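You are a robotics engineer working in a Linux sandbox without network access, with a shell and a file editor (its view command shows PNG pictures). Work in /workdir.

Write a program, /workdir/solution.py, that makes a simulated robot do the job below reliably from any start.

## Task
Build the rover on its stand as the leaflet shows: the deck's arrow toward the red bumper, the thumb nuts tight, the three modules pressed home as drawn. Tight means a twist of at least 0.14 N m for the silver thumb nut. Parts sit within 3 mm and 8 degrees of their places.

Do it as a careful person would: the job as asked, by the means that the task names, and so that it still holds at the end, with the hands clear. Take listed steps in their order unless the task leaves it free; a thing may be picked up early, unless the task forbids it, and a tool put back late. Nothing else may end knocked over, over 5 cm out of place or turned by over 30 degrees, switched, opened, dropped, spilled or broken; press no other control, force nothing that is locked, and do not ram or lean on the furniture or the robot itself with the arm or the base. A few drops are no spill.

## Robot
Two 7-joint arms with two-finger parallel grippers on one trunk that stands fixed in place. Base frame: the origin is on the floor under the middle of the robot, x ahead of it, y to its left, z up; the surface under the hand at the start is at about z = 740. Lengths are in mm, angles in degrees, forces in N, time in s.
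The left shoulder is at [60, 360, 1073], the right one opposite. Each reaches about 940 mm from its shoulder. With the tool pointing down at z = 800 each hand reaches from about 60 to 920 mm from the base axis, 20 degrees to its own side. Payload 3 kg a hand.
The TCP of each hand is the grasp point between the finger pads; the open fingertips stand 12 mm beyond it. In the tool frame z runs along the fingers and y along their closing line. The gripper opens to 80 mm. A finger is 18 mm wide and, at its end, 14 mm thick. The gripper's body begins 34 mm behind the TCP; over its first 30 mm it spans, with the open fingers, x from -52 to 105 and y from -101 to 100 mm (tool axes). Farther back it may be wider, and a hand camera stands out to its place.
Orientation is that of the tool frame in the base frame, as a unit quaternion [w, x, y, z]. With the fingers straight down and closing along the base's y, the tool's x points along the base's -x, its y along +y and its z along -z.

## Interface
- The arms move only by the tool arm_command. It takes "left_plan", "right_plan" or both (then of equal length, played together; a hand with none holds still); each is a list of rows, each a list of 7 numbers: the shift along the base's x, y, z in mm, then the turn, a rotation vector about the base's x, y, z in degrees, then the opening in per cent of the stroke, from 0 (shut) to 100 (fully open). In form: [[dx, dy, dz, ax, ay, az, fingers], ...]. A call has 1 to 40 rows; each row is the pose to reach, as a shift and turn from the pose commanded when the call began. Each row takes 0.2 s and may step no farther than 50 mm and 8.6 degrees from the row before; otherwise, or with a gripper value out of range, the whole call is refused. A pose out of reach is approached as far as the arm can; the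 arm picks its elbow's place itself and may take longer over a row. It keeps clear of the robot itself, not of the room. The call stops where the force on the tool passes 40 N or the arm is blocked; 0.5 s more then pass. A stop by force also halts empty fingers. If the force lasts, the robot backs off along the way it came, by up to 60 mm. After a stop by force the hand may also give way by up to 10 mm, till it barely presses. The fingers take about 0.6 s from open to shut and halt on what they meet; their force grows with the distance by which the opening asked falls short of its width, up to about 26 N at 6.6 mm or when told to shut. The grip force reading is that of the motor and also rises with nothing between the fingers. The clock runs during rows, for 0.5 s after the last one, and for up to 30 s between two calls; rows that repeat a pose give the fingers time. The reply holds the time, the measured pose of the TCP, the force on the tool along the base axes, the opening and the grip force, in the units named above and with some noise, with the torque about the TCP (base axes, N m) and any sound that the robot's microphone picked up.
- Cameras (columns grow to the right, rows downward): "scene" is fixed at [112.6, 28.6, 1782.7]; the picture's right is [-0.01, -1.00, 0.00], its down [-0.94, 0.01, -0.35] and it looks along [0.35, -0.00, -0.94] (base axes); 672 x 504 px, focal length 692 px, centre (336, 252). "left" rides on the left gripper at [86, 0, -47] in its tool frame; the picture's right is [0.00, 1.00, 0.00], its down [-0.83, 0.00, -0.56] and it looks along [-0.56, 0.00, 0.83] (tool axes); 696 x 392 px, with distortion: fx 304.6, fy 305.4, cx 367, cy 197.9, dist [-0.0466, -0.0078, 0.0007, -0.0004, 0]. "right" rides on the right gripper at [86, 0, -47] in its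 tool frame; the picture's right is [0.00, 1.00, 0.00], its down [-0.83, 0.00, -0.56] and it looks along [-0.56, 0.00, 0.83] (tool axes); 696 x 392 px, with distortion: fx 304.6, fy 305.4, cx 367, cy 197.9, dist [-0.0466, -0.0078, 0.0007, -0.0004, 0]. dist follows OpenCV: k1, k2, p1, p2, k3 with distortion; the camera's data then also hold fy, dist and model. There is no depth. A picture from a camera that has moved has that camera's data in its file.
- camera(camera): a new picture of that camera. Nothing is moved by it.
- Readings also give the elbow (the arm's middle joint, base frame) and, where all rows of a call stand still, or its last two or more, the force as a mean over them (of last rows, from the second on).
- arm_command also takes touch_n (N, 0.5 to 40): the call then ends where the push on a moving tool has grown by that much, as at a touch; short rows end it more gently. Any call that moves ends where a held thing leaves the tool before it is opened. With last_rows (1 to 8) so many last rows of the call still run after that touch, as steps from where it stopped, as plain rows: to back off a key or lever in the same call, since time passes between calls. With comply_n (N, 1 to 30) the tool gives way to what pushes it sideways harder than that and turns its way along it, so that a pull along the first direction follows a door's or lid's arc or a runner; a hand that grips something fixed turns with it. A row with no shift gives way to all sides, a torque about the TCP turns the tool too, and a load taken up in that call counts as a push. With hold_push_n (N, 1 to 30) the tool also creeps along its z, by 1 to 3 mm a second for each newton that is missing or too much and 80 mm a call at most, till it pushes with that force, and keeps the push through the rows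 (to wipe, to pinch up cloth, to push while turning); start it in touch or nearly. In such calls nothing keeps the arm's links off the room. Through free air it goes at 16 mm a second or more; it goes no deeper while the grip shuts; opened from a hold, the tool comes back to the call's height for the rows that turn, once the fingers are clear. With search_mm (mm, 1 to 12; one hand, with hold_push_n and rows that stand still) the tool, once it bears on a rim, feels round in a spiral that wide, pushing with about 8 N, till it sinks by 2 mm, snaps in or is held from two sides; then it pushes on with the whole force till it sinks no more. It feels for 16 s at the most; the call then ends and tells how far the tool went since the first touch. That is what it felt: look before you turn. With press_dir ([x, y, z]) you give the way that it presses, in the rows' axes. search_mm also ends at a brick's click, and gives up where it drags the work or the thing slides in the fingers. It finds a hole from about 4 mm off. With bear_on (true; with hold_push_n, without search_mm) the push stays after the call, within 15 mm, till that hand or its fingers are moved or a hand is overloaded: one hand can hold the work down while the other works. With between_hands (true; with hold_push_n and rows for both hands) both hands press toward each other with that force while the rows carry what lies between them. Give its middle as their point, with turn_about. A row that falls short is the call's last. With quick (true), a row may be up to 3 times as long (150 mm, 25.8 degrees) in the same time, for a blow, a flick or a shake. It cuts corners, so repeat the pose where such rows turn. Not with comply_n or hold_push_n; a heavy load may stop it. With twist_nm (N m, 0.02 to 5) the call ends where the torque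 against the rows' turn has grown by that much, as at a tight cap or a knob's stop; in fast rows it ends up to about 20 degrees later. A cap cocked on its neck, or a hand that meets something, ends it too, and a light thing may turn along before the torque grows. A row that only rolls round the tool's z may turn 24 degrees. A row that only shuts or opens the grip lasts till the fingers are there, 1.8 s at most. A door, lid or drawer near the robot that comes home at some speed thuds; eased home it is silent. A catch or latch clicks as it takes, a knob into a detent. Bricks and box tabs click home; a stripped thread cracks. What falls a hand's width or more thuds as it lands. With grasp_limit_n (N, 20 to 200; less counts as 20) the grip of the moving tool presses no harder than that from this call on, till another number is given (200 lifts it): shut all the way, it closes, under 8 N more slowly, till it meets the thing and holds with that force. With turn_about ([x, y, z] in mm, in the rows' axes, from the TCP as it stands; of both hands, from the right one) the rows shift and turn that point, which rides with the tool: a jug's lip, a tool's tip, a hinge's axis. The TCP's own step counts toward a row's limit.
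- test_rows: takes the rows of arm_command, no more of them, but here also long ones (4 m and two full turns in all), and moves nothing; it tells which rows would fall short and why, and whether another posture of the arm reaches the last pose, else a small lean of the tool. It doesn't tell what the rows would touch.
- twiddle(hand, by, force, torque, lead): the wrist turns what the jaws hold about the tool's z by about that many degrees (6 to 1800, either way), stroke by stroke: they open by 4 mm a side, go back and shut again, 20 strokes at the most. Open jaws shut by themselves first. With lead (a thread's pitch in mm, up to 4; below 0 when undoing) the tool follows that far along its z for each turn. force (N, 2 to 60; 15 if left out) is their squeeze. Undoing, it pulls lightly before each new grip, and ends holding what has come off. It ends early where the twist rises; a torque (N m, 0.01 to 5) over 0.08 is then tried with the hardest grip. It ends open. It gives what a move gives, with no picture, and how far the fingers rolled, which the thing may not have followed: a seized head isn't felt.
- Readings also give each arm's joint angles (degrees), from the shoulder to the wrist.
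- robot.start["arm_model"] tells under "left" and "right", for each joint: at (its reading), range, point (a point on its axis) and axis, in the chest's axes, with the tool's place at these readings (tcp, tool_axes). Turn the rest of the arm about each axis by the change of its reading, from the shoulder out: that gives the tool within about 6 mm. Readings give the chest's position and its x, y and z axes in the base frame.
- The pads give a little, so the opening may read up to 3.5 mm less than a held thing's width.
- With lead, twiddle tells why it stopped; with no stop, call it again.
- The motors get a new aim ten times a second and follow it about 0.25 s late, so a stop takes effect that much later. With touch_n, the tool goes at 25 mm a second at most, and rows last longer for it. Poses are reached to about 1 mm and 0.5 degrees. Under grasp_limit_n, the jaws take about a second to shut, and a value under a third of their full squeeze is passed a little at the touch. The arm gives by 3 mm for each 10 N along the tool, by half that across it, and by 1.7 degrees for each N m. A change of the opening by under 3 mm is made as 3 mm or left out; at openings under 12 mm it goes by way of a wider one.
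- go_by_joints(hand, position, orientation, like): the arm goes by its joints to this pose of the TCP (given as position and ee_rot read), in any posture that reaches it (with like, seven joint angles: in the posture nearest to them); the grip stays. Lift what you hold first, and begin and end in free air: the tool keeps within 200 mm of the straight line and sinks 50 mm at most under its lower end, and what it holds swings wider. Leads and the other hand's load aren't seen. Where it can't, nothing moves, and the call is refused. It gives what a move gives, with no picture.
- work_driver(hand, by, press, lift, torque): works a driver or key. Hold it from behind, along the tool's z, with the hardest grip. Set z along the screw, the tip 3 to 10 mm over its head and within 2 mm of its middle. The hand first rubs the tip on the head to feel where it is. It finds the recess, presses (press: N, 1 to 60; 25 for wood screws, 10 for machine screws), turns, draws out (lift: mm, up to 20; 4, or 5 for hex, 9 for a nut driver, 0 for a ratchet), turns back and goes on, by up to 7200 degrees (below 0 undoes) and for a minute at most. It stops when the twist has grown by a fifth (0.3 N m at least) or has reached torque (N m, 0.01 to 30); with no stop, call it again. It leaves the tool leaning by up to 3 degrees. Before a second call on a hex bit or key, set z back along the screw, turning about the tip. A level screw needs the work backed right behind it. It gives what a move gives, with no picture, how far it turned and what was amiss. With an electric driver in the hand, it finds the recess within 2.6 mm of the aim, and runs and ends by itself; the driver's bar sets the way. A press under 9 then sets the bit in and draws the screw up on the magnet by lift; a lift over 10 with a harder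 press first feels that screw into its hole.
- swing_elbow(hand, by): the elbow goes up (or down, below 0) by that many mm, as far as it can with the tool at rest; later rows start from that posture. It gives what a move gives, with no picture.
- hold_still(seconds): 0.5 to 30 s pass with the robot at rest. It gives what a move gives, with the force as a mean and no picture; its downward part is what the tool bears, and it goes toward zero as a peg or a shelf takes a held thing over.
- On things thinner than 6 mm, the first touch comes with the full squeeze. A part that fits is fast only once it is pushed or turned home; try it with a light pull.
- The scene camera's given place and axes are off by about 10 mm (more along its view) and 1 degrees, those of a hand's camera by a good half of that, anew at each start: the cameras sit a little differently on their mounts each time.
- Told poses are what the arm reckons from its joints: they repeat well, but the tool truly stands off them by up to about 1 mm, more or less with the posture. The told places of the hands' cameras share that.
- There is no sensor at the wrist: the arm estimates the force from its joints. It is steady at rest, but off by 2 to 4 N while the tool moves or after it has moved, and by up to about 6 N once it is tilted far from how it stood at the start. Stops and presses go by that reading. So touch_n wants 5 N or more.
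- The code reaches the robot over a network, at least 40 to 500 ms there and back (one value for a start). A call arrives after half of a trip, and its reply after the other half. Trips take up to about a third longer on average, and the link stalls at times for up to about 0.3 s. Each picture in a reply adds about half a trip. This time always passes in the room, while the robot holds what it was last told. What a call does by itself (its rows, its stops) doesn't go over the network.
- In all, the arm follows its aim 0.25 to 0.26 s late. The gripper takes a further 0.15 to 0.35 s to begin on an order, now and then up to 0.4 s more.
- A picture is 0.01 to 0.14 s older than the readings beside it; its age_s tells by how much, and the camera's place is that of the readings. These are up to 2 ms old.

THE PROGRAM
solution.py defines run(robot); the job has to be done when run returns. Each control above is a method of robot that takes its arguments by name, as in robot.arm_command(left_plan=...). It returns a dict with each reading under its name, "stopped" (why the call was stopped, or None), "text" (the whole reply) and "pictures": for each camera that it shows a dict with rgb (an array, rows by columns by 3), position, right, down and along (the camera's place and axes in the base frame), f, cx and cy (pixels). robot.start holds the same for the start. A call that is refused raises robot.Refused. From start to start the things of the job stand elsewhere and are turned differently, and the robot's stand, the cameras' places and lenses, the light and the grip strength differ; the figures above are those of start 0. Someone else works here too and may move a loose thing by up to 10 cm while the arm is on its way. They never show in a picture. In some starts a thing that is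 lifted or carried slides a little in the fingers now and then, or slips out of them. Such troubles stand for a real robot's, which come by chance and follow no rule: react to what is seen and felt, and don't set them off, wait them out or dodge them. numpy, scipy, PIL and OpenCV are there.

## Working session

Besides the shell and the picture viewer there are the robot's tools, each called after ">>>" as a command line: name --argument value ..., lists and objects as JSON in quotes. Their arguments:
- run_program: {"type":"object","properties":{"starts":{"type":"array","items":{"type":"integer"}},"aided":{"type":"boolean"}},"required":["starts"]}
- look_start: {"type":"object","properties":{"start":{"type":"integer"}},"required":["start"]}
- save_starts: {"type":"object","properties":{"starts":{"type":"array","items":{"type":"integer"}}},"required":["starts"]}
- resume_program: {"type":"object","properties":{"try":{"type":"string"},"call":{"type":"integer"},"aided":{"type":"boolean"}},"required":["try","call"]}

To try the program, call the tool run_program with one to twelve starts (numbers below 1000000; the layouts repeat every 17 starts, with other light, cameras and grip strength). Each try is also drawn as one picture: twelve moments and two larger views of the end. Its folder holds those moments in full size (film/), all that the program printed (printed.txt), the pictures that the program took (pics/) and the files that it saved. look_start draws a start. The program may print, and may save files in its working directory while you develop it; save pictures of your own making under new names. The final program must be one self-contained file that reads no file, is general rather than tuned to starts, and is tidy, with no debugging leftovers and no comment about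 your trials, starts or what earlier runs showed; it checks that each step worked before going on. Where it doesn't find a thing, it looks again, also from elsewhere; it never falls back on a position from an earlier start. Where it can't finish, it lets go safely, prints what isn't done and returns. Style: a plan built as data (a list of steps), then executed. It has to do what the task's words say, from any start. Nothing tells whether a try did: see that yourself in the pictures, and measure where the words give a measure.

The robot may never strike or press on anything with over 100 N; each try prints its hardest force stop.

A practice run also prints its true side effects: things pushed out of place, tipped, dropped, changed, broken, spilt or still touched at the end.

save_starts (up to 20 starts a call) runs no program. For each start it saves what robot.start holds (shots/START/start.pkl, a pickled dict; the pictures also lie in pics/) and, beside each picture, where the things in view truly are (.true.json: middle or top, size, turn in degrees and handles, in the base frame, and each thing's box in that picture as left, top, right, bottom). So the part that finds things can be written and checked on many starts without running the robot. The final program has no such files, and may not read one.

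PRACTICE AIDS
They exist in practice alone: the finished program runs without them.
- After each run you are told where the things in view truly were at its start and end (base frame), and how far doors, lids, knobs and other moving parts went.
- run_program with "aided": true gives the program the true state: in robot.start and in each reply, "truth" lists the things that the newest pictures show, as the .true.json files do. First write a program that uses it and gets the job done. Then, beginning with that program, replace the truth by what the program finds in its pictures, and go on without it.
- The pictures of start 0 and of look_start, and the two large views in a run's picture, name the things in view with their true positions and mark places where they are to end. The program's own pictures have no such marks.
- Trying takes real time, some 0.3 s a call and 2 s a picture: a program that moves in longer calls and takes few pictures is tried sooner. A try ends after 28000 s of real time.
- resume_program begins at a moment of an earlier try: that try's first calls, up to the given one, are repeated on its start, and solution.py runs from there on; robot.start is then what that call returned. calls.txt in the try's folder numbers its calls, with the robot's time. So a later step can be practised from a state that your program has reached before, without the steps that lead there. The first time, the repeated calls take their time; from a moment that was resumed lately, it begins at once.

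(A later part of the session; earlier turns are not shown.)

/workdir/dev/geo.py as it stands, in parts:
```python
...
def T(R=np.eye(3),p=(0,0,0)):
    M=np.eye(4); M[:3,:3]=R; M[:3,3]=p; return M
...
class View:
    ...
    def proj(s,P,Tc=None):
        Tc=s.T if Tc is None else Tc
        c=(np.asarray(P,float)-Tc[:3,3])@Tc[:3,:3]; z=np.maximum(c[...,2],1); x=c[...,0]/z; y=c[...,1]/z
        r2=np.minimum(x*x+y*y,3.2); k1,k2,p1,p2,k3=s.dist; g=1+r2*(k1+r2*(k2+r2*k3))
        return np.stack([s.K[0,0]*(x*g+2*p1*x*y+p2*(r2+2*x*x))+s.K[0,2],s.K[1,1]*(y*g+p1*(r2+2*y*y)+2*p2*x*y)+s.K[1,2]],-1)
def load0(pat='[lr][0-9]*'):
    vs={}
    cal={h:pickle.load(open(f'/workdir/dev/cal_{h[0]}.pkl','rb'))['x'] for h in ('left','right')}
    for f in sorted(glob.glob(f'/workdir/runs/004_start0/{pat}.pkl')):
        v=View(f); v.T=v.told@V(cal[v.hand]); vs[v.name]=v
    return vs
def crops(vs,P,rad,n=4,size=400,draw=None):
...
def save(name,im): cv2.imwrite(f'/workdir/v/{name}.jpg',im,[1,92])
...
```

View /workdir/v/a.jpg

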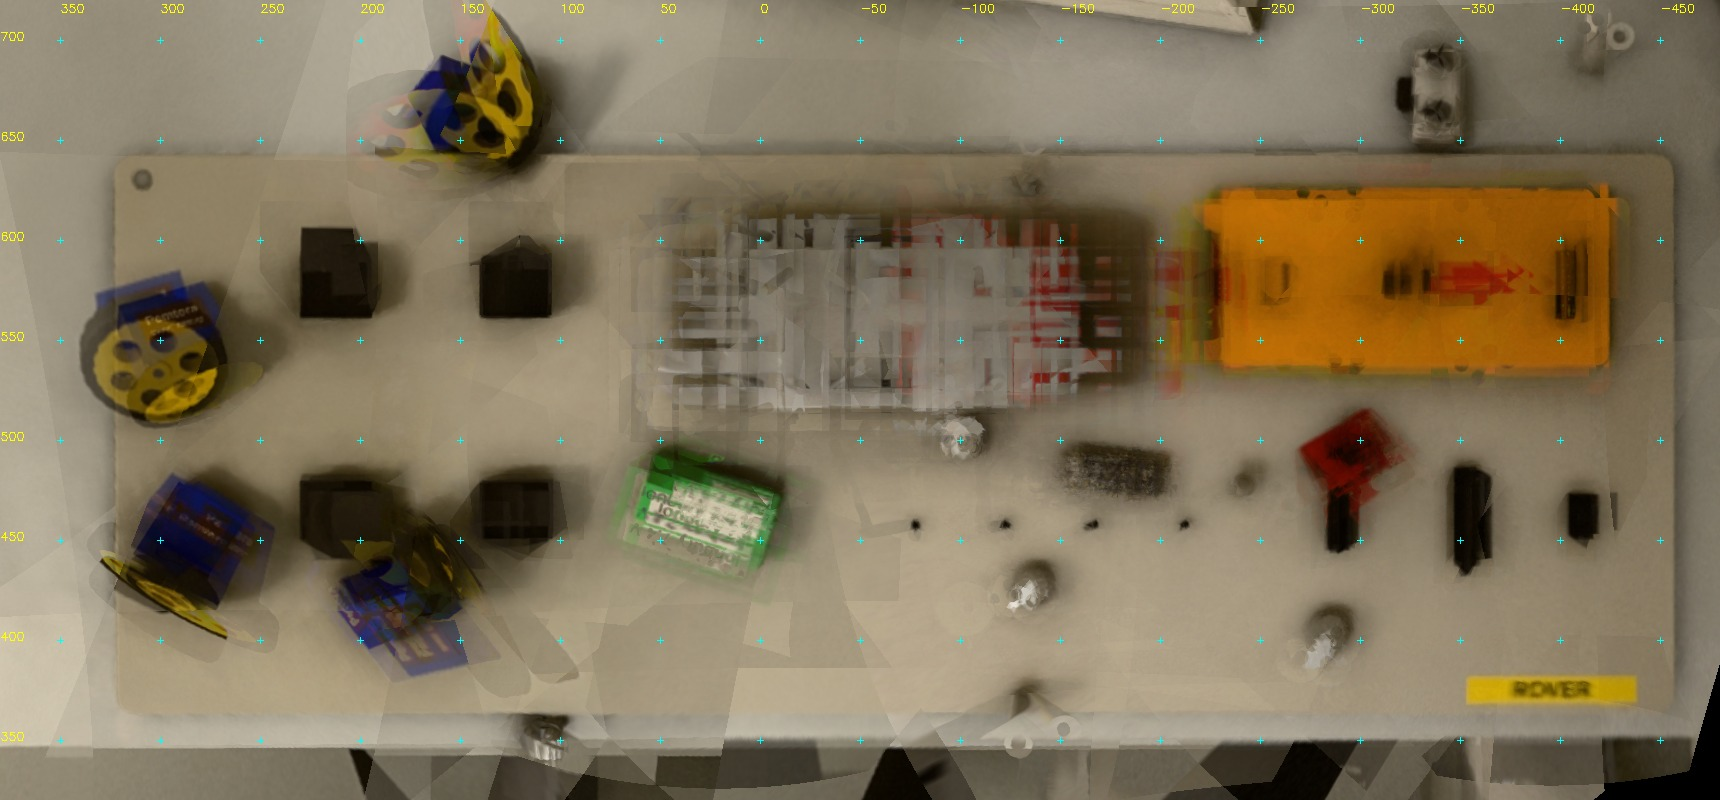

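View /workdir/v/b.jpg

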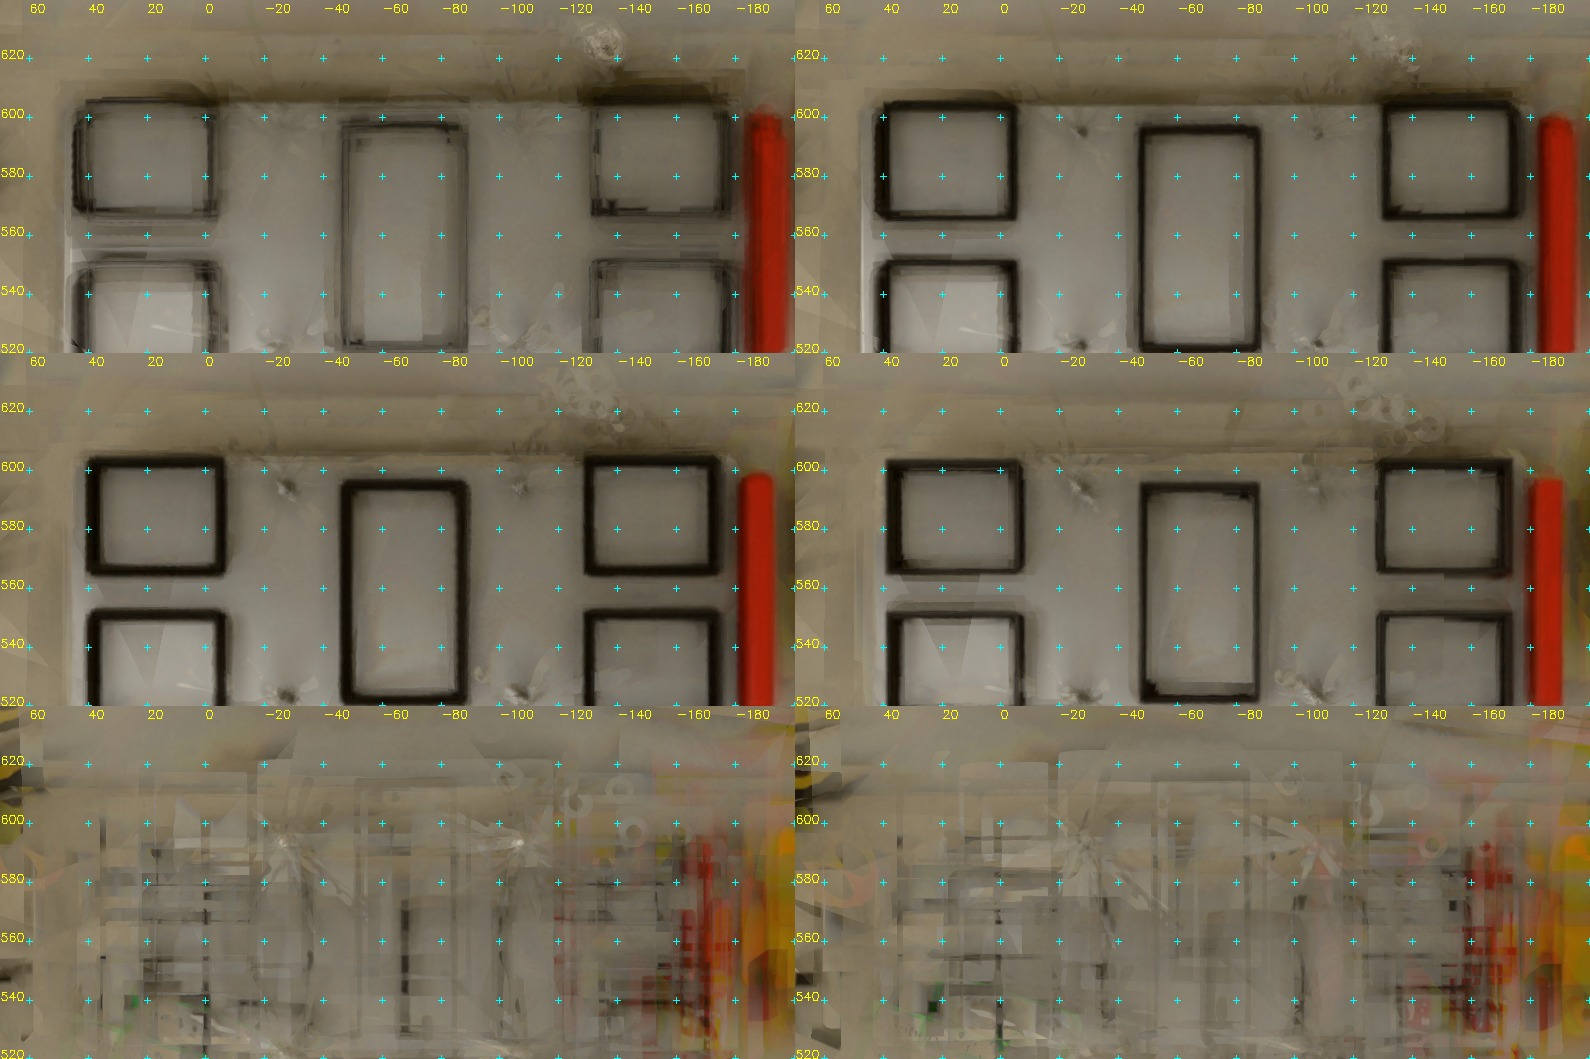

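```bash
mkdir -p /workdir/dev/src && cd /workdir/dev && cat > src/a_geom.py <<'EOF'
"""Builds the rover kit on its stand with two arms and their hand cameras.

Lengths are in mm and angles in degrees; a pose is a 4 x 4 matrix.
"""
import itertools
from collections import namedtuple
from functools import cached_property

import cv2
import numpy as np
from scipy import ndimage
from scipy.optimize import least_squares
from scipy.spatial.transform import Rotation

# ---------------------------------------------------------------- geometry

X, Y, Z = np.eye(3)


def unit(v):
    v = np.asarray(v, float)
    return v / np.maximum(np.linalg.norm(v, axis=-1, keepdims=True), 1e-9)


def length(v):
    return np.linalg.norm(v, axis=-1)


def angle(a, b):
    return np.degrees(np.arccos(np.clip(np.sum(unit(a) * unit(b), -1), -1, 1)))


def turn(vector):
    return Rotation.from_rotvec(vector, degrees=True).as_matrix()


def turn_vector(matrix):
    return Rotation.from_matrix(matrix).as_rotvec(degrees=True)


def turn_onto(a, b):
    """The shortest turn that takes direction a to direction b."""
    axis = np.cross(a, b)
    if length(axis) < 1e-6:
        axis = np.cross(a, X if abs(a[0]) < 0.9 else Y)
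    return turn(unit(axis) * angle(a, b))


def pose(at=(0, 0, 0), axes=np.eye(3)):
    matrix = np.eye(4)
    matrix[:3, :3], matrix[:3, 3] = axes, at
    return matrix


def nudge(six):
    return pose(six[:3], turn(six[3:]))


def inverse(p):
    return pose(-p[:3, 3] @ p[:3, :3], p[:3, :3].T)


def moved(p, shift):
    return pose(p[:3, 3] + shift, p[:3, :3])


def outward(p, points):
    return np.asarray(points, float) @ p[:3, :3].T + p[:3, 3]


def inward(p, points):
    return (np.asarray(points, float) - p[:3, 3]) @ p[:3, :3]


def difference(a, b):
    """The shift and turn, in the outer axes, that take pose a to pose b."""
    return np.r_[b[:3, 3] - a[:3, 3], turn_vector(b[:3, :3] @ a[:3, :3].T)]


def stepped(p, six):
    return pose(p[:3, 3] + six[:3], turn(six[3:]) @ p[:3, :3])


def apart(a, b):
    six = difference(a, b)
    return length(six[:3]), length(six[3:])


def directions(count):
    """Evenly spread unit vectors."""
    k = np.arange(count) + 0.5
    z, around = 1 - 2 * k / count, np.pi * (1 + 5 ** 0.5) * k
    return np.c_[np.sqrt(1 - z * z) * np.cos(around), np.sqrt(1 - z * z) * np.sin(around), z]


# ---------------------------------------------------------------- shapes

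PALE, WHITE, METAL, DARK, BLUE, YELLOW, GREEN, RED, ORANGE, MIXED = range(10)
COLOURS = np.array([(150, 150, 145), (190, 190, 190), (160, 160, 160), (30, 30, 30), (25, 40, 150),
                    (190, 165, 15), (25, 130, 45), (170, 30, 20), (215, 130, 15), (80, 50, 50)], float)
Solid = namedtuple("Solid", "paint centre half axis")


def box(paint, size, at):
    return Solid(paint, np.array(at, float), np.array(size, float) / 2, -1)


def rod(paint, diameter, long, at, axis=2):
    half = np.full(3, diameter / 2)
    half[axis] = long / 2
    return Solid(paint, np.array(at, float), half, axis)


def walls(paint, inner, thick, high, at):
    """Four walls round a rectangle; at is the middle of their foot."""
    (wide, deep), centre = inner, np.add(at, (0, 0, high / 2))
    return ([box(paint, (thick, deep + 2 * thick, high), centre + s * X * (wide + thick) / 2) for s in (-1, 1)]
            + [box(paint, (wide, thick, high), centre + s * Y * (deep + thick) / 2) for s in (-1, 1)])


def spaced(half, step):
    count = max(1, int(round(2 * half / step)))
    return (2 * np.arange(count) + 1) / count - 1


def ring(solid, step):
    """Unit vectors round a rod, and the tangents there."""
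    count = max(12, int(2 * np.pi * solid.half[solid.axis - 1] / step))
    a = 2 * np.pi * np.arange(count)[:, None] / count
    u, v = np.eye(3)[solid.axis - 2], np.eye(3)[solid.axis - 1]
    return np.cos(a) * u + np.sin(a) * v, np.cos(a) * v - np.sin(a) * u


class Shape:
    """A rigid thing made of boxes and rods, with sample points on its edges and faces."""

    def __init__(self, solids, step=2.0):
        self.solids, self.step = solids, step
        self.paint, self.centre, self.half, self.axis = map(np.array, zip(*solids))
        self.low, self.high = (self.centre - self.half).min(0), (self.centre + self.half).max(0)
        self.middle, self.radius = (self.low + self.high) / 2, length(self.high - self.low) / 2

    def cast(self, origin, rays):
        """How far each unit ray goes till it meets the shape, and the paint there."""
        rays = np.where(abs(rays) < 1e-9, 1e-9, rays)
        origin = np.broadcast_to(origin, rays.shape)
        depth, paint = np.full(len(rays), np.inf), np.full(len(rays), PALE)
        for solid in self.solids:
            o = origin - solid.centre
            near = np.flatnonzero(np.sum(o * o, 1) - np.sum(o * rays, 1) ** 2 < solid.half @ solid.half)
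            if not len(near):
                continue
            o, d = o[near], rays[near]
            enter, leave = -o / d - solid.half / abs(d), -o / d + solid.half / abs(d)
            if solid.axis >= 0:
                flat = np.arange(3) != solid.axis
                a, b = np.sum(d[:, flat] ** 2, 1), np.sum(o[:, flat] * d[:, flat], 1)
                square = b * b - a * (np.sum(o[:, flat] ** 2, 1) - solid.half[solid.axis - 1] ** 2)
                root = np.sign(square) * np.sqrt(abs(square))
                enter[:, flat], leave[:, flat] = ((-b - root) / a)[:, None], ((-b + root) / a)[:, None]
            enter, leave = enter.max(1), leave.min(1)
            hit = (enter < leave) & (leave > 0) & (enter < depth[near])
            depth[near[hit]], paint[near[hit]] = enter[hit], solid.paint
        return depth, paint

    def distance(self, points):
        """Signed distance of points from the surface."""
        best = np.full(len(points), np.inf)
        for solid in self.solids:
            p = points - solid.centre
            if solid.axis < 0:
                q = abs(p) - solid.half
            else:
                k = solid.axis
                q = np.c_[np.hypot(p[:, k - 1], p[:, k - 2]) - solid.half[k - 1], abs(p[:, k]) - solid.half[k]]
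            best = np.minimum(best, length(np.maximum(q, 0)) + np.minimum(q.max(1), 0))
        return best

    @cached_property
    def edges(self):
        """Points, tangents, normals (only on a rod's flank, which is an edge where seen grazing), solids."""
        rows = []
        for i, solid in enumerate(self.solids):
            found = []
            if solid.axis < 0:
                for k, s, t in itertools.product(range(3), (-1, 1), (-1, 1)):
                    along, u, v = np.eye(3)[k], np.eye(3)[k - 1], np.eye(3)[k - 2]
                    if solid.half[k] > 0.9:
                        found += [(a * along + s * u + t * v, along, 0 * X) for a in spaced(solid.half[k], self.step)]
            else:
                along = np.eye(3)[solid.axis]
                for s in (-1, 1):
                    found += [(r + s * along, t, 0 * X) for r, t in zip(*ring(solid, self.step))]
                if solid.half[solid.axis] > 0.9:
                    flank = ring(solid, solid.half[solid.axis - 1] * 0.17)[0]
                    found += [(r + a * along, along, r) for r in flank for a in spaced(solid.half[solid.axis], self.step)]
            rows += [(solid.centre + u * solid.half, t, n, i) for u, t, n in found]
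        points, tangents, normals, index = map(np.array, zip(*rows))
        bare = self.distance(points) > -0.01
        return points[bare], tangents[bare], normals[bare], index[bare]

    def faces(self, step):
        """Points, normals, areas and paints on the bare surface."""
        rows = []
        for solid in self.solids:
            for k, s in itertools.product(range(3) if solid.axis < 0 else [solid.axis], (-1, 1)):
                normal, u, v = s * np.eye(3)[k], np.eye(3)[k - 1], np.eye(3)[k - 2]
                us, vs = spaced(solid.half[k - 1], step), spaced(solid.half[k - 2], step)
                area = 4 * solid.half[k - 1] * solid.half[k - 2] / len(us) / len(vs)
                rows += [(solid.centre + (normal + a * u + b * v) * solid.half, normal, area, solid.paint)
                         for a in us for b in vs if solid.axis < 0 or a * a + b * b < 1]
            if solid.axis >= 0:
                k = solid.axis
                around, along = ring(solid, step)[0], spaced(solid.half[k], step)
                area = 4 * np.pi * solid.half[k - 1] * solid.half[k] / len(around) / len(along)
                rows += [(solid.centre + (r + a * np.eye(3)[k]) * solid.half, r, area, solid.paint)
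                         for r in around for a in along]
        points, normals, areas, paints = map(np.array, zip(*rows))
        bare = self.distance(points + 0.02 * normals) > 0
        return points[bare], normals[bare], areas[bare], paints[bare]
EOF
cat > fitdev.py <<'EOF'
exec(open('/workdir/dev/src/a_geom.py').read())
from geo import load0,crops,save,View
np.set_printoptions(precision=2,suppress=True,linewidth=170)
def finger_mask(v,uv):
    return (uv[:,1]>295)&((uv[:,0]<275)|(uv[:,0]>470))
def visible(shape,P,v,others=()):
    pts,tan,nor,idx=shape.edges; eye=v.T[:3,3]; e=inward(P,eye); ray=unit(pts-e)
    uv=v.proj(outward(P,pts))
    ok=(abs(np.sum(ray*nor,1))<0.088)&(abs(np.sum(ray*tan,1))<.95)&(uv>6).all(1)&(uv<[690,386]).all(1)&~finger_mask(v,uv)&(inward(v.T,outward(P,pts))[:,2]>30)&(length(pts-e)<300)
    k=np.flatnonzero(ok)
    if not len(k): return k,None,None
    side=unit(np.cross(ray[k],tan[k])); d=length(pts[k]-e); res=[]
    for s in (0,-.35,.35):
        r=unit(pts[k]+s*side-e); dep,pa=shape.cast(e,r)
        for sh,Q in others:
            d2,p2=sh.cast(inward(Q,eye),r@P[:3,:3].T@Q[:3,:3]); pa=np.where(d2<dep,p2,pa); dep=np.minimum(dep,d2)
        res.append((dep,pa))
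    a,b=res[1][1],res[2][1]
    ok=(res[0][0]>d-.8-4*length(nor[k]))&((a!=b)|(a==WHITE)|(a==METAL))
    return k[ok],side[ok]@P[:3,:3].T,np.c_[a,b][ok]
def match(v,W,side,pp,reach):
    uv=v.proj(W); eye=v.T[:3,3]
    t=unit(v.proj(W+.1*np.cross(unit(W-eye),side))-uv); n=np.c_[-t[:,1],t[:,0]]; n*=np.sign(np.sum(n*(v.proj(W+.1*side)-uv),1))[:,None]
    off=np.arange(-reach-1.5,reach+1.6,.5); img=v.rgb.astype(np.float32); prof=0
    for s in (-1,0,1):
        q=(uv[:,None]+off[None,:,None]*n[:,None]+s*t[:,None]).astype(np.float32); prof=prof+cv2.remap(img,q[...,0],q[...,1],cv2.INTER_CUBIC,borderMode=cv2.BORDER_REPLICATE)/3
    g=(prof[:,3:]+prof[:,2:-1]-prof[:,1:-2]-prof[:,:-3])/2; off=(off[3:]+off[:-3])/2
    want=unit(COLOURS[pp[:,1]]-COLOURS[pp[:,0]]); known=pp.max(1)>METAL
    r=np.where(known[:,None],np.einsum('ndc,nc->nd',g,want),length(g))
    peak=(r[:,1:-1]>=r[:,2:])&(r[:,1:-1]>r[:,:-2]); sc=np.where(peak,r[:,1:-1],0)*np.exp(-.5*(off[1:-1]/reach*1.3)**2)
    j=sc.argmax(1)+1; i=np.arange(len(W)); a,b,c=r[i,j-1],r[i,j],r[i,j+1]
    d=off[j]+.25*(a-c)/np.minimum(a-2*b+c,-1e-6); w=np.clip((b-4)/20,0,1)*(sc.max(1)>0); d=np.where(w>0,d,0)
    return uv+d[:,None]*n,n,w
def fit(build,dims,P,vs,free=None,reaches=(5,3,2,2),others=(),lock=(),prior=.3):
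    free=list(dims) if free is None else free; dims=dict(dims); d0=np.array([dims[k] for k in free])
    for reach in reaches:
        sh=Shape(build(**dims)); data=[]
        for v in vs:
            k,side,pp=visible(sh,P,v,others)
            if len(k)<5: continue
            pts,_,_,idx=sh.edges; tg,n,w=match(v,outward(P,pts[k]),side,pp,reach)
            data.append((v,idx[k],(pts[k]-sh.centre[idx[k]])/sh.half[idx[k]],tg,n,w))
        def res(x):
            s=Shape(build(**{**dims,**dict(zip(free,x[6:]))})); Q=stepped(P,x[:6])
            return np.concatenate([np.sum((v.proj(outward(Q,s.centre[i]+u*s.half[i]))-tg)*n,1)*np.sqrt(w) for v,i,u,tg,n,w in data]+[(x[6:]-d0)*prior*.1]+[x[list(lock)]*30]*300)
        x0=np.r_[np.zeros(6),[dims[k] for k in free]]
        o=least_squares(res,x0,loss='cauchy',f_scale=reach/4,max_nfev=12); P=stepped(P,o.x[:6]); dims.update(zip(free,o.x[6:]))
    print('views',len(data),'n',len(o.fun),'med',np.median(abs(o.fun)).round(3),'at',P[:3,3],'euler',Rotation.from_matrix(P[:3,:3]).as_euler('ZYX',degrees=True),{k:round(float(dims[k]),2) for k in free})
    return Shape(build(**dims)),P
def drawer(sh,P,others=()):
    def draw(im,v,M):
        k,_,_=visible(sh,P,v,others)
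        for q in v.proj(outward(P,sh.edges[0][k]))@M[:,:2].T+M[:,2]: cv2.circle(im,tuple(np.round(q).astype(int).tolist()),1,(255,255,0),-1)
    return draw
EOF
cat > m1.py <<'EOF'
from fitdev import *
vs=load0(); L=[v for v in vs.values() if v.hand=='left']; R=[v for v in vs.values() if v.hand=='right']; A=L+R
K=pose((558,-68,740),turn(-90*Z))
def chassis(px,py,w,d,t,h,bw,bd,bh,bx,bl,bt,bz,bzz):
    s=[box(PALE,(232,92,3),(0,0,41.5)),box(RED,(bt,bl,bzz),(bx,0,bz))]
    for a in (-1,1):
        for b in (-1,1): s+=walls(DARK,(w,d),t,h,(a*px,b*py,43))
    return s+walls(DARK,(bw,bd),t,bh,(0,0,43))
D=dict(px=85,py=26,w=41.5,d=36,t=2,h=6,bw=37.5,bd=71.5,bh=5,bx=119,bl=80,bt=10,bz=45,bzz=12)
for S in (L,R): sh,P=fit(chassis,D,K,S)
out=[crops(A,outward(K,(100,0,45)),55,draw=drawer(sh,P))]
def deck(l,w,hx,hy,hd,cx,cw,cl,ch,dx,dw,dl,dh,mx,mw,ml,mh,sw,sl,sh):
    return [box(ORANGE,(l,w,3),(0,0,-1.5)),box(DARK,(cw,cl,ch),(cx,0,ch/2)),box(DARK,(dw,dl,dh),(dx,0,dh/2)),box(DARK,(mw,ml,mh),(mx,0,mh/2)),box(DARK,(sw,sl,sh),(mx,0,sh/2))]+[rod(DARK,hd,.1,(a*hx,b*hy,0)) for a in (-1,1) for b in (-1,1)]
sh,P=fit(deck,dict(l=200,w=86,hx=40,hy=35,hd=6,cx=76,cw=9,cl=44,ch=9,dx=-76,dw=9,dl=28,dh=9,mx=0,mw=18,ml=22,mh=30,sw=9,sl=19,sh=39),pose((578,-323,763),K[:3,:3]),R)
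out+=[crops(A,outward(P,(0,0,20)),35,draw=drawer(sh,P))]
one=lambda w,d,h:[box(DARK,(w,d,h),(0,0,h/2))]
for at,D,S in [((-280,18.5),(36,30,23),L),((-190,18.5),(36,30,23),L),((-190,-93),(36,30,23),L),((-280,-93),(36,30,23),L),((222,-95),(12,32,10),R),((285,-95),(12,48,10),R),((342,-95),(12,22,10),R)]:
    sh,P=fit(one,dict(zip('wdh',D)),K@pose((*at,8)),S,lock=(3,4,5)); print('    kit',inward(K,P[:3,3]))
out+=[crops(A,outward(K,(315,-95,12)),45,draw=drawer(sh,P))]
sh,P=fit(lambda d,h,s:[rod(DARK,d,h,(s*i,0,h/2)) for i in range(4)],dict(d=4,h=6,s=45),K@pose((10,-100,8)),A,lock=(3,4,5)); print('    kit',inward(K,P[:3,3]))
save('a',np.vstack(out))
EOF
time python3 m1.py
```

```text
views 15 n 10678 med 0.243 at [558.66 -67.38 739.82] euler [-89.88   0.07  -0.05] {'px': 84.17, 'py': 26.01, 'w': 41.23, 'd': 35.12, 't': 1.99, 'h': 6.41, 'bw': 37.25, 'bd': 71.19, 'bh': 6.45, 'bx': 119.84, 'bl': 78.89, 'bt': 10.38, 'bz': 42.89, 'bzz': 8.79}
views 19 n 4776 med 0.3 at [557.89 -67.17 740.38] euler [-89.88   0.19  -0.02] {'px': 83.8, 'py': 26.0, 'w': 41.08, 'd': 35.1, 't': 2.09, 'h': 6.15, 'bw': 37.04, 'bd': 70.94, 'bh': 6.58, 'bx': 119.68, 'bl': 78.96, 'bt': 9.45, 'bz': 42.97, 'bzz': 8.71}
views 22 n 7297 med 0.253 at [ 578.21 -321.99  763.95] euler [-89.93   0.07  -0.06] {'l': 199.15, 'w': 85.38, 'hx': 39.99, 'hy': 36.02, 'hd': 5.91, 'cx': 78.86, 'cw': 6.75, 'cl': 43.94, 'ch': 8.99, 'dx': -77.96, 'dw': 9.07, 'dl': 28.73, 'dh': 8.68, 'mx': 0.0, 'mw': 19.32, 'ml': 21.31, 'mh': 29.49, 'sw': 8.9, 'sl': 18.57, 'sh': 39.03}
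views 9 n 1608 med 0.0 at [575.55 212.58 748.83] euler [-90.   0.  -0.] {'w': 35.71, 'd': 29.53, 'h': 21.71}
    kit [-280.58   17.55    8.83]
views 12 n 1704 med 0.0 at [575.69 122.56 749.21] euler [-90.   0.   0.] {'w': 35.79, 'd': 29.71, 'h': 21.34}
    kit [-190.56   17.69    9.21]
views 14 n 1781 med 0.001 at [465.48 122.45 749.32] euler [-90.   0.  -0.] {'w': 35.67, 'd': 29.68, 'h': 21.52}
    kit [-190.45  -92.52    9.32]
views 10 n 1695 med 0.0 at [465.27 212.37 748.96] euler [-90.   0.   0.] {'w': 35.86, 'd': 29.83, 'h': 21.65}
    kit [-280.37  -92.73    8.96]
views 18 n 1713 med 0.0 at [ 463.28 -289.19  749.14] euler [-90.   0.  -0.] {'w': 12.1, 'd': 31.87, 'h': 9.66}
    kit [221.19 -94.72   9.14]
views 16 n 1797 med 0.0 at [ 463.25 -352.23  748.95] euler [-90.  -0.  -0.] {'w': 11.98, 'd': 46.85, 'h': 9.87}
    kit [284.23 -94.75   8.95]
views 9 n 1273 med 0.0 at [ 463.32 -409.22  748.96] euler [-90.  -0.  -0.] {'w': 12.12, 'd': 21.43, 'h': 9.74}
    kit [341.22 -94.68   8.96]
views 20 n 2068 med 0.066 at [458.16 -77.59 749.36] euler [-90.  -0.  -0.] {'d': 4.28, 'h': 5.7, 's': 44.89}
    kit [  9.59 -99.84   9.36]
real	0m8.507s
user	0m14.411s
sys	0m0.151s
```

View /workdir/v/a.jpg

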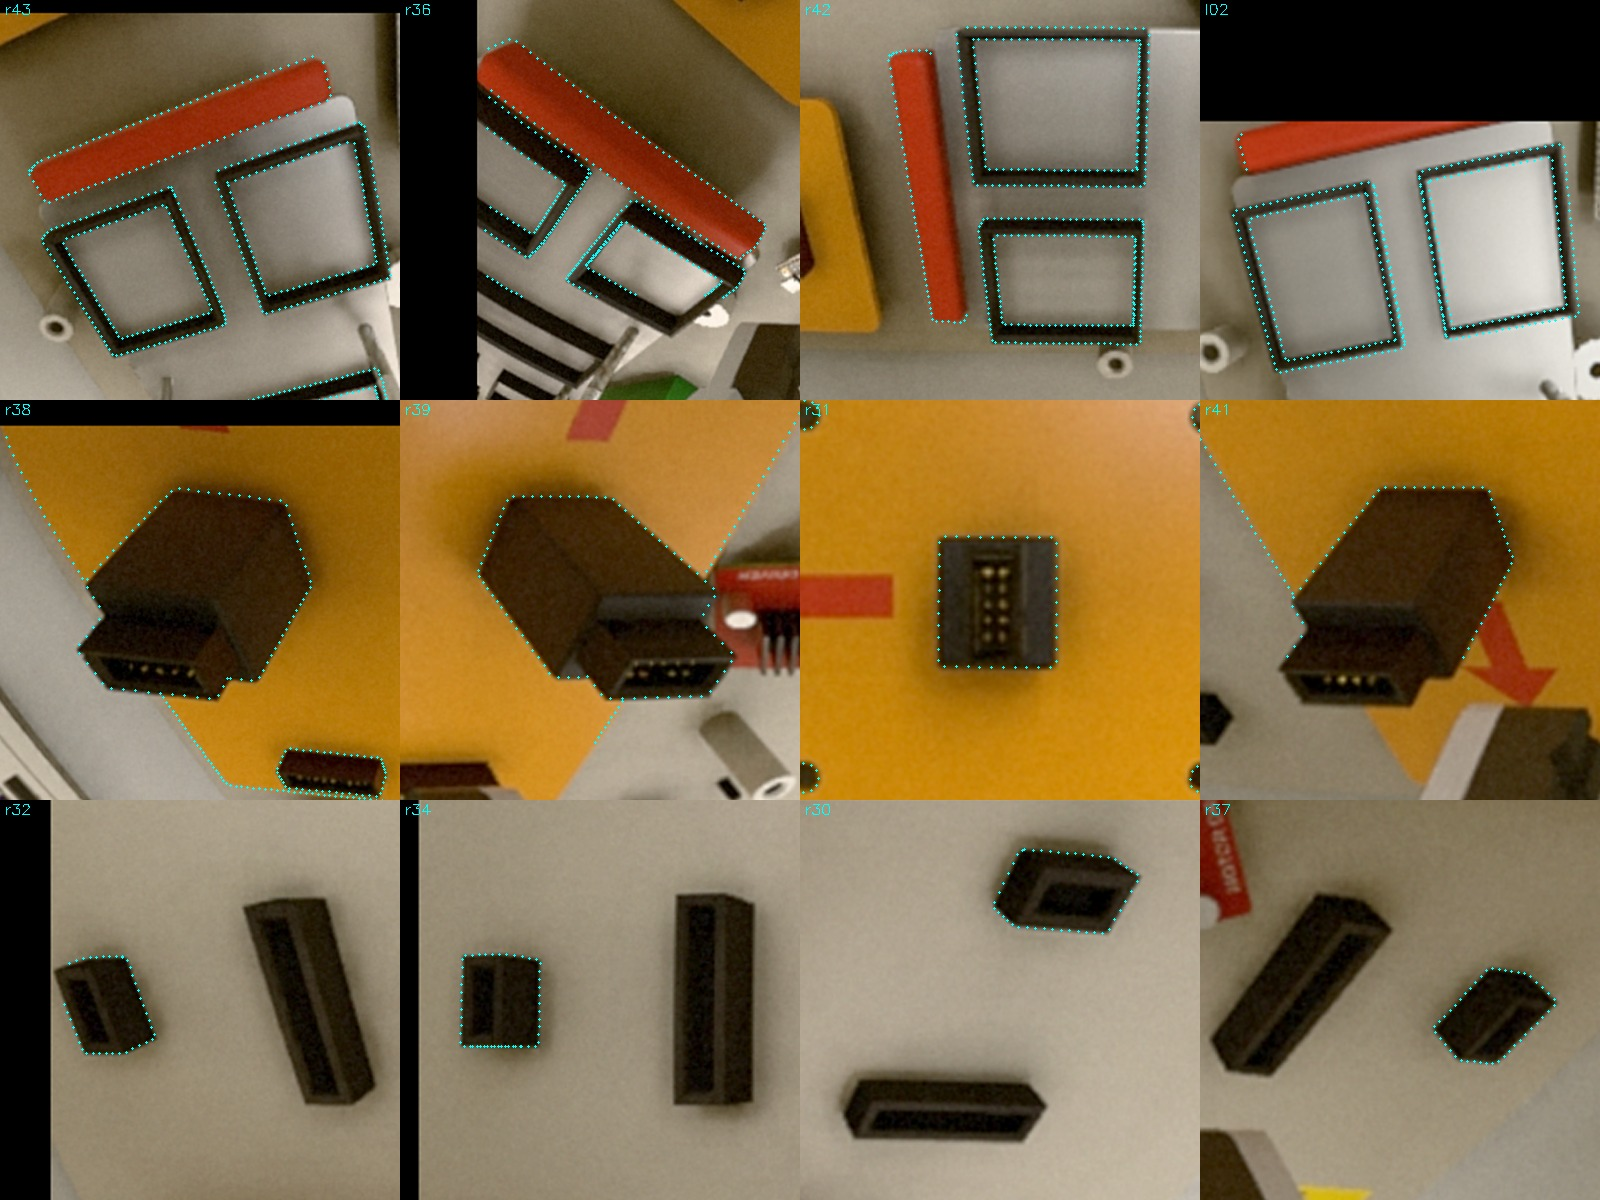

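```bash
cd /workdir/dev && cat > m2.py <<'EOF'
from fitdev import *
vs=load0(); L=[v for v in vs.values() if v.hand=='left']; R=[v for v in vs.values() if v.hand=='right']; A=L+R
K=pose((558.2,-67.3,740.8),turn(-90*Z)); out=[]
E=lambda *a:Rotation.from_euler('ZYX',a,degrees=True).as_matrix()
def wheel(w,d,h,wy,wd,wt,hd):
    return [box(BLUE,(w,d,h),(0,0,0)),rod(DARK,wd,wt,(0,wy,0),1),rod(YELLOW,hd,wt+.1,(0,wy,0),1)]
for c,yaw in (((426,184,768),38),((450,284,768),-122)):
    sh,P=fit(wheel,dict(w=40,d=34,h=22,wy=27,wd=60,wt=10,hd=48),pose(c,E(yaw-90+90,0,26))@pose((0,-8,0)),L,reaches=(8,6,4,3,2,2)) if yaw<0 else fit(wheel,dict(w=40,d=34,h=22,wy=27,wd=60,wt=10,hd=48),pose(c,E(-142,0,26))@pose((0,-8,0)),L,reaches=(8,6,4,3,2,2))
    if yaw>0: out+=[crops(L,c,45,draw=drawer(sh,P),size=300,n=6)]
sh,P=fit(lambda w,d,h,lx,lw,ll:[box(GREEN,(w,d,h),(0,0,0))]+[box(WHITE,(lw,ll,.1),(s*lx,0,h/2)) for s in (-1,1)],dict(w=36,d=70,h=19,lx=8,lw=14,ll=62),pose((467,25,757.5),E(-18,0,0)),L)
sh,P=fit(lambda d,h,hd:[rod(WHITE,d,h,(0,0,0)),rod(DARK,hd,h+.1,(0,0,0))],dict(d=12,h=24,hd=5.6),pose((478,-243,760)),R,lock=(5,))
out+=[crops(R,P[:3,3],20,draw=drawer(sh,P),size=300,n=6)]
nut=lambda d,h,hd,cd:[rod(METAL,d,h,(0,0,6-h/2)),rod(METAL,cd,12-h,(0,0,-h/2)),rod(DARK,hd,12.1,(0,0,0))]
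sh,P=fit(nut,dict(d=21.4,h=9,hd=5.6,cd=12),pose((427,-137,754)),R,lock=(5,),free=['d','h','hd'])
a=crops(R,P[:3,3],20,draw=drawer(sh,P),size=300,n=3)
sh,P=fit(nut,dict(d=21.4,h=9,hd=5.6,cd=12),pose((352,109,750.5),E(0,-90,0)),L,free=['d','h','cd'])
out+=[np.hstack([a,crops(L,P[:3,3],20,draw=drawer(sh,P),size=300,n=3)])]
def drv(w,l,sw,sl,sh,sy,cx,cy,cd,ch):
    return [box(RED,(w,l,.1),(0,0,0)),box(PALE,(w,l,1.5),(0,0,-.8)),box(DARK,(5.6,25.4,8),(0,0,-5.6)),box(DARK,(sw,sl,sh),(0,sy,sh/2))]+[rod(METAL,cd,ch,(s*cx,cy,ch/2)) for s in (-1,1)]
for sg in (30,):
    sh,P=fit(drv,dict(w=34,l=40,sw=15,sl=15,sh=9,sy=1,cx=12,cy=-9,cd=6,ch=7),pose((494,-294,758),E(31,sg,0)),R,reaches=(8,6,4,3,2,2))
out+=[crops(R,P[:3,3],32,draw=drawer(sh,P),size=300,n=6)]
def ctl(w,l,uw,ul,uy,uh):
    return [box(DARK,(w,l,1.4),(0,0,-.7)),box(DARK,(5.6,40.6,8),(0,0,-5)),box(METAL,(uw,ul,uh),(0,uy,uh/2))]
sh,P=fit(ctl,dict(w=21,l=51,uw=8,ul=6,uy=24,uh=2.8),pose((483,-178,758),E(-7,0,0)),R)
out+=[crops(R,P[:3,3],32,draw=drawer(sh,P),size=300,n=6)]
def son(t,l,h,ey,ez,ed,el,md,pw,pl,ph,px):
    return [box(WHITE,(t,l,h),(0,0,0)),box(DARK,(pw,pl,ph),(px,0,-h/2-ph/2))]+[rod(METAL,ed,el,(t/2+el/2,s*ey,ez),0) for s in (-1,1)]+[rod(DARK,md,.1,(t/2+el,s*ey,ez),0) for s in (-1,1)]
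sh,P=fit(son,dict(t=12,l=48,h=24,ey=13,ez=0,ed=16,el=6,md=13,pw=5.6,pl=15.2,ph=8,px=0),pose((673,-338,747),E(90,-90,0)),R,reaches=(8,6,4,3,2,2))
out+=[crops(R,P[:3,3],34,draw=drawer(sh,P),size=300,n=6)]
sh,P=fit(lambda d,h,x,y:[rod(METAL,d,h,(a*x,b*y,h/2)) for a in (-1,1) for b in (-1,1)],dict(d=4.5,h=38,x=40,y=36),K@pose((0,0,42)),A,lock=(2,3,4,5),reaches=(4,3,2,2))
b=[crops(A,outward(K,(40,-36,62)),28,size=300,n=6,draw=drawer(sh,P))]
sh,P=fit(lambda w,d:[box(DARK,(w,d,31),(0,0,23.5)),box(PALE,(232,92,3),(0,0,40.5))],dict(w=120,d=60),K,A,lock=(0,1,2,3,4,5),reaches=(10,8,4,3,2,2))
b+=[crops([v for v in A if abs(unit(v.T[:3,3]-K[:3,3])[2])<.75],outward(K,(0,0,20)),130,size=300,n=6,draw=drawer(sh,P))]
b+=[crops([v for v in A if abs(unit(v.T[:3,3]-outward(K,(255,20,15)))[2])<.66],outward(K,(255,20,15)),110,size=300,n=6)]
save('a',np.vstack(out)); save('b',np.vstack(b))
EOF
time python3 m2.py
```

```text
views 11 n 2122 med 0.277 at [422.27 189.25 765.68] euler [-141.79    0.12   25.88] {'w': 40.09, 'd': 34.02, 'h': 18.38, 'wy': 27.96, 'wd': 59.33, 'wt': 9.2, 'hd': 49.04}
views 10 n 1968 med 0.0 at [442.43 288.95 764.58] euler [-126.43   -9.04   24.85] {'w': 44.0, 'd': 40.54, 'h': 7.76, 'wy': 28.49, 'wd': 57.11, 'wt': 9.18, 'hd': 48.76}
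views 16 n 2629 med 0.2 at [467.55  25.56 759.01] euler [-17.94  -0.08   0.15] {'w': 35.82, 'd': 69.85, 'h': 18.33, 'lx': 8.02, 'lw': 14.15, 'll': 60.28}
views 18 n 1423 med 0.203 at [ 478.08 -242.08  760.85] euler [-0.   -0.24  0.06] {'d': 12.24, 'h': 23.45, 'hd': 5.43}
views 6 n 736 med 0.08 at [ 427.01 -136.19  754.96] euler [ 0.   -0.31  0.5 ] {'d': 21.26, 'h': 8.95, 'hd': 5.46}
views 6 n 518 med 0.336 at [352.32 108.57 751.26] euler [-89.46 -76.51  90.06] {'d': 21.73, 'h': 8.97, 'cd': 12.67}
views 20 n 5252 med 0.231 at [ 493.9  -293.3   758.72] euler [30.47 29.88 -0.  ] {'w': 33.76, 'l': 39.86, 'sw': 15.52, 'sl': 15.6, 'sh': 8.82, 'sy': 3.16, 'cx': 12.51, 'cy': -8.87, 'cd': 6.03, 'ch': 6.64}
views 13 n 1162 med 0.373 at [ 482.57 -179.88  760.76] euler [-7.24 -1.98  1.29] {'w': 16.74, 'l': 46.56, 'uw': 7.53, 'ul': 7.29, 'uy': 26.93, 'uh': 0.01}
views 13 n 2466 med 0.299 at [ 672.21 -338.02  746.84] euler [ 93.5  -88.46  -5.2 ] {'t': 10.12, 'l': 45.75, 'h': 21.93, 'ey': 12.91, 'ez': 0.31, 'ed': 8.59, 'el': 7.94, 'md': 13.37, 'pw': 5.55, 'pl': 14.44, 'ph': 8.05, 'px': 2.34}
views 15 n 5282 med 0.327 at [558.6  -67.49 782.8 ] euler [-90.  -0.   0.] {'d': 4.49, 'h': 37.85, 'x': 40.14, 'y': 36.0}
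views 7 n 2171 med 0.001 at [558.2 -67.3 740.8] euler [-90.   0.   0.] {'w': 115.16, 'd': 66.44}
real	0m7.299s
user	0m12.904s
sys	0m0.283s
```

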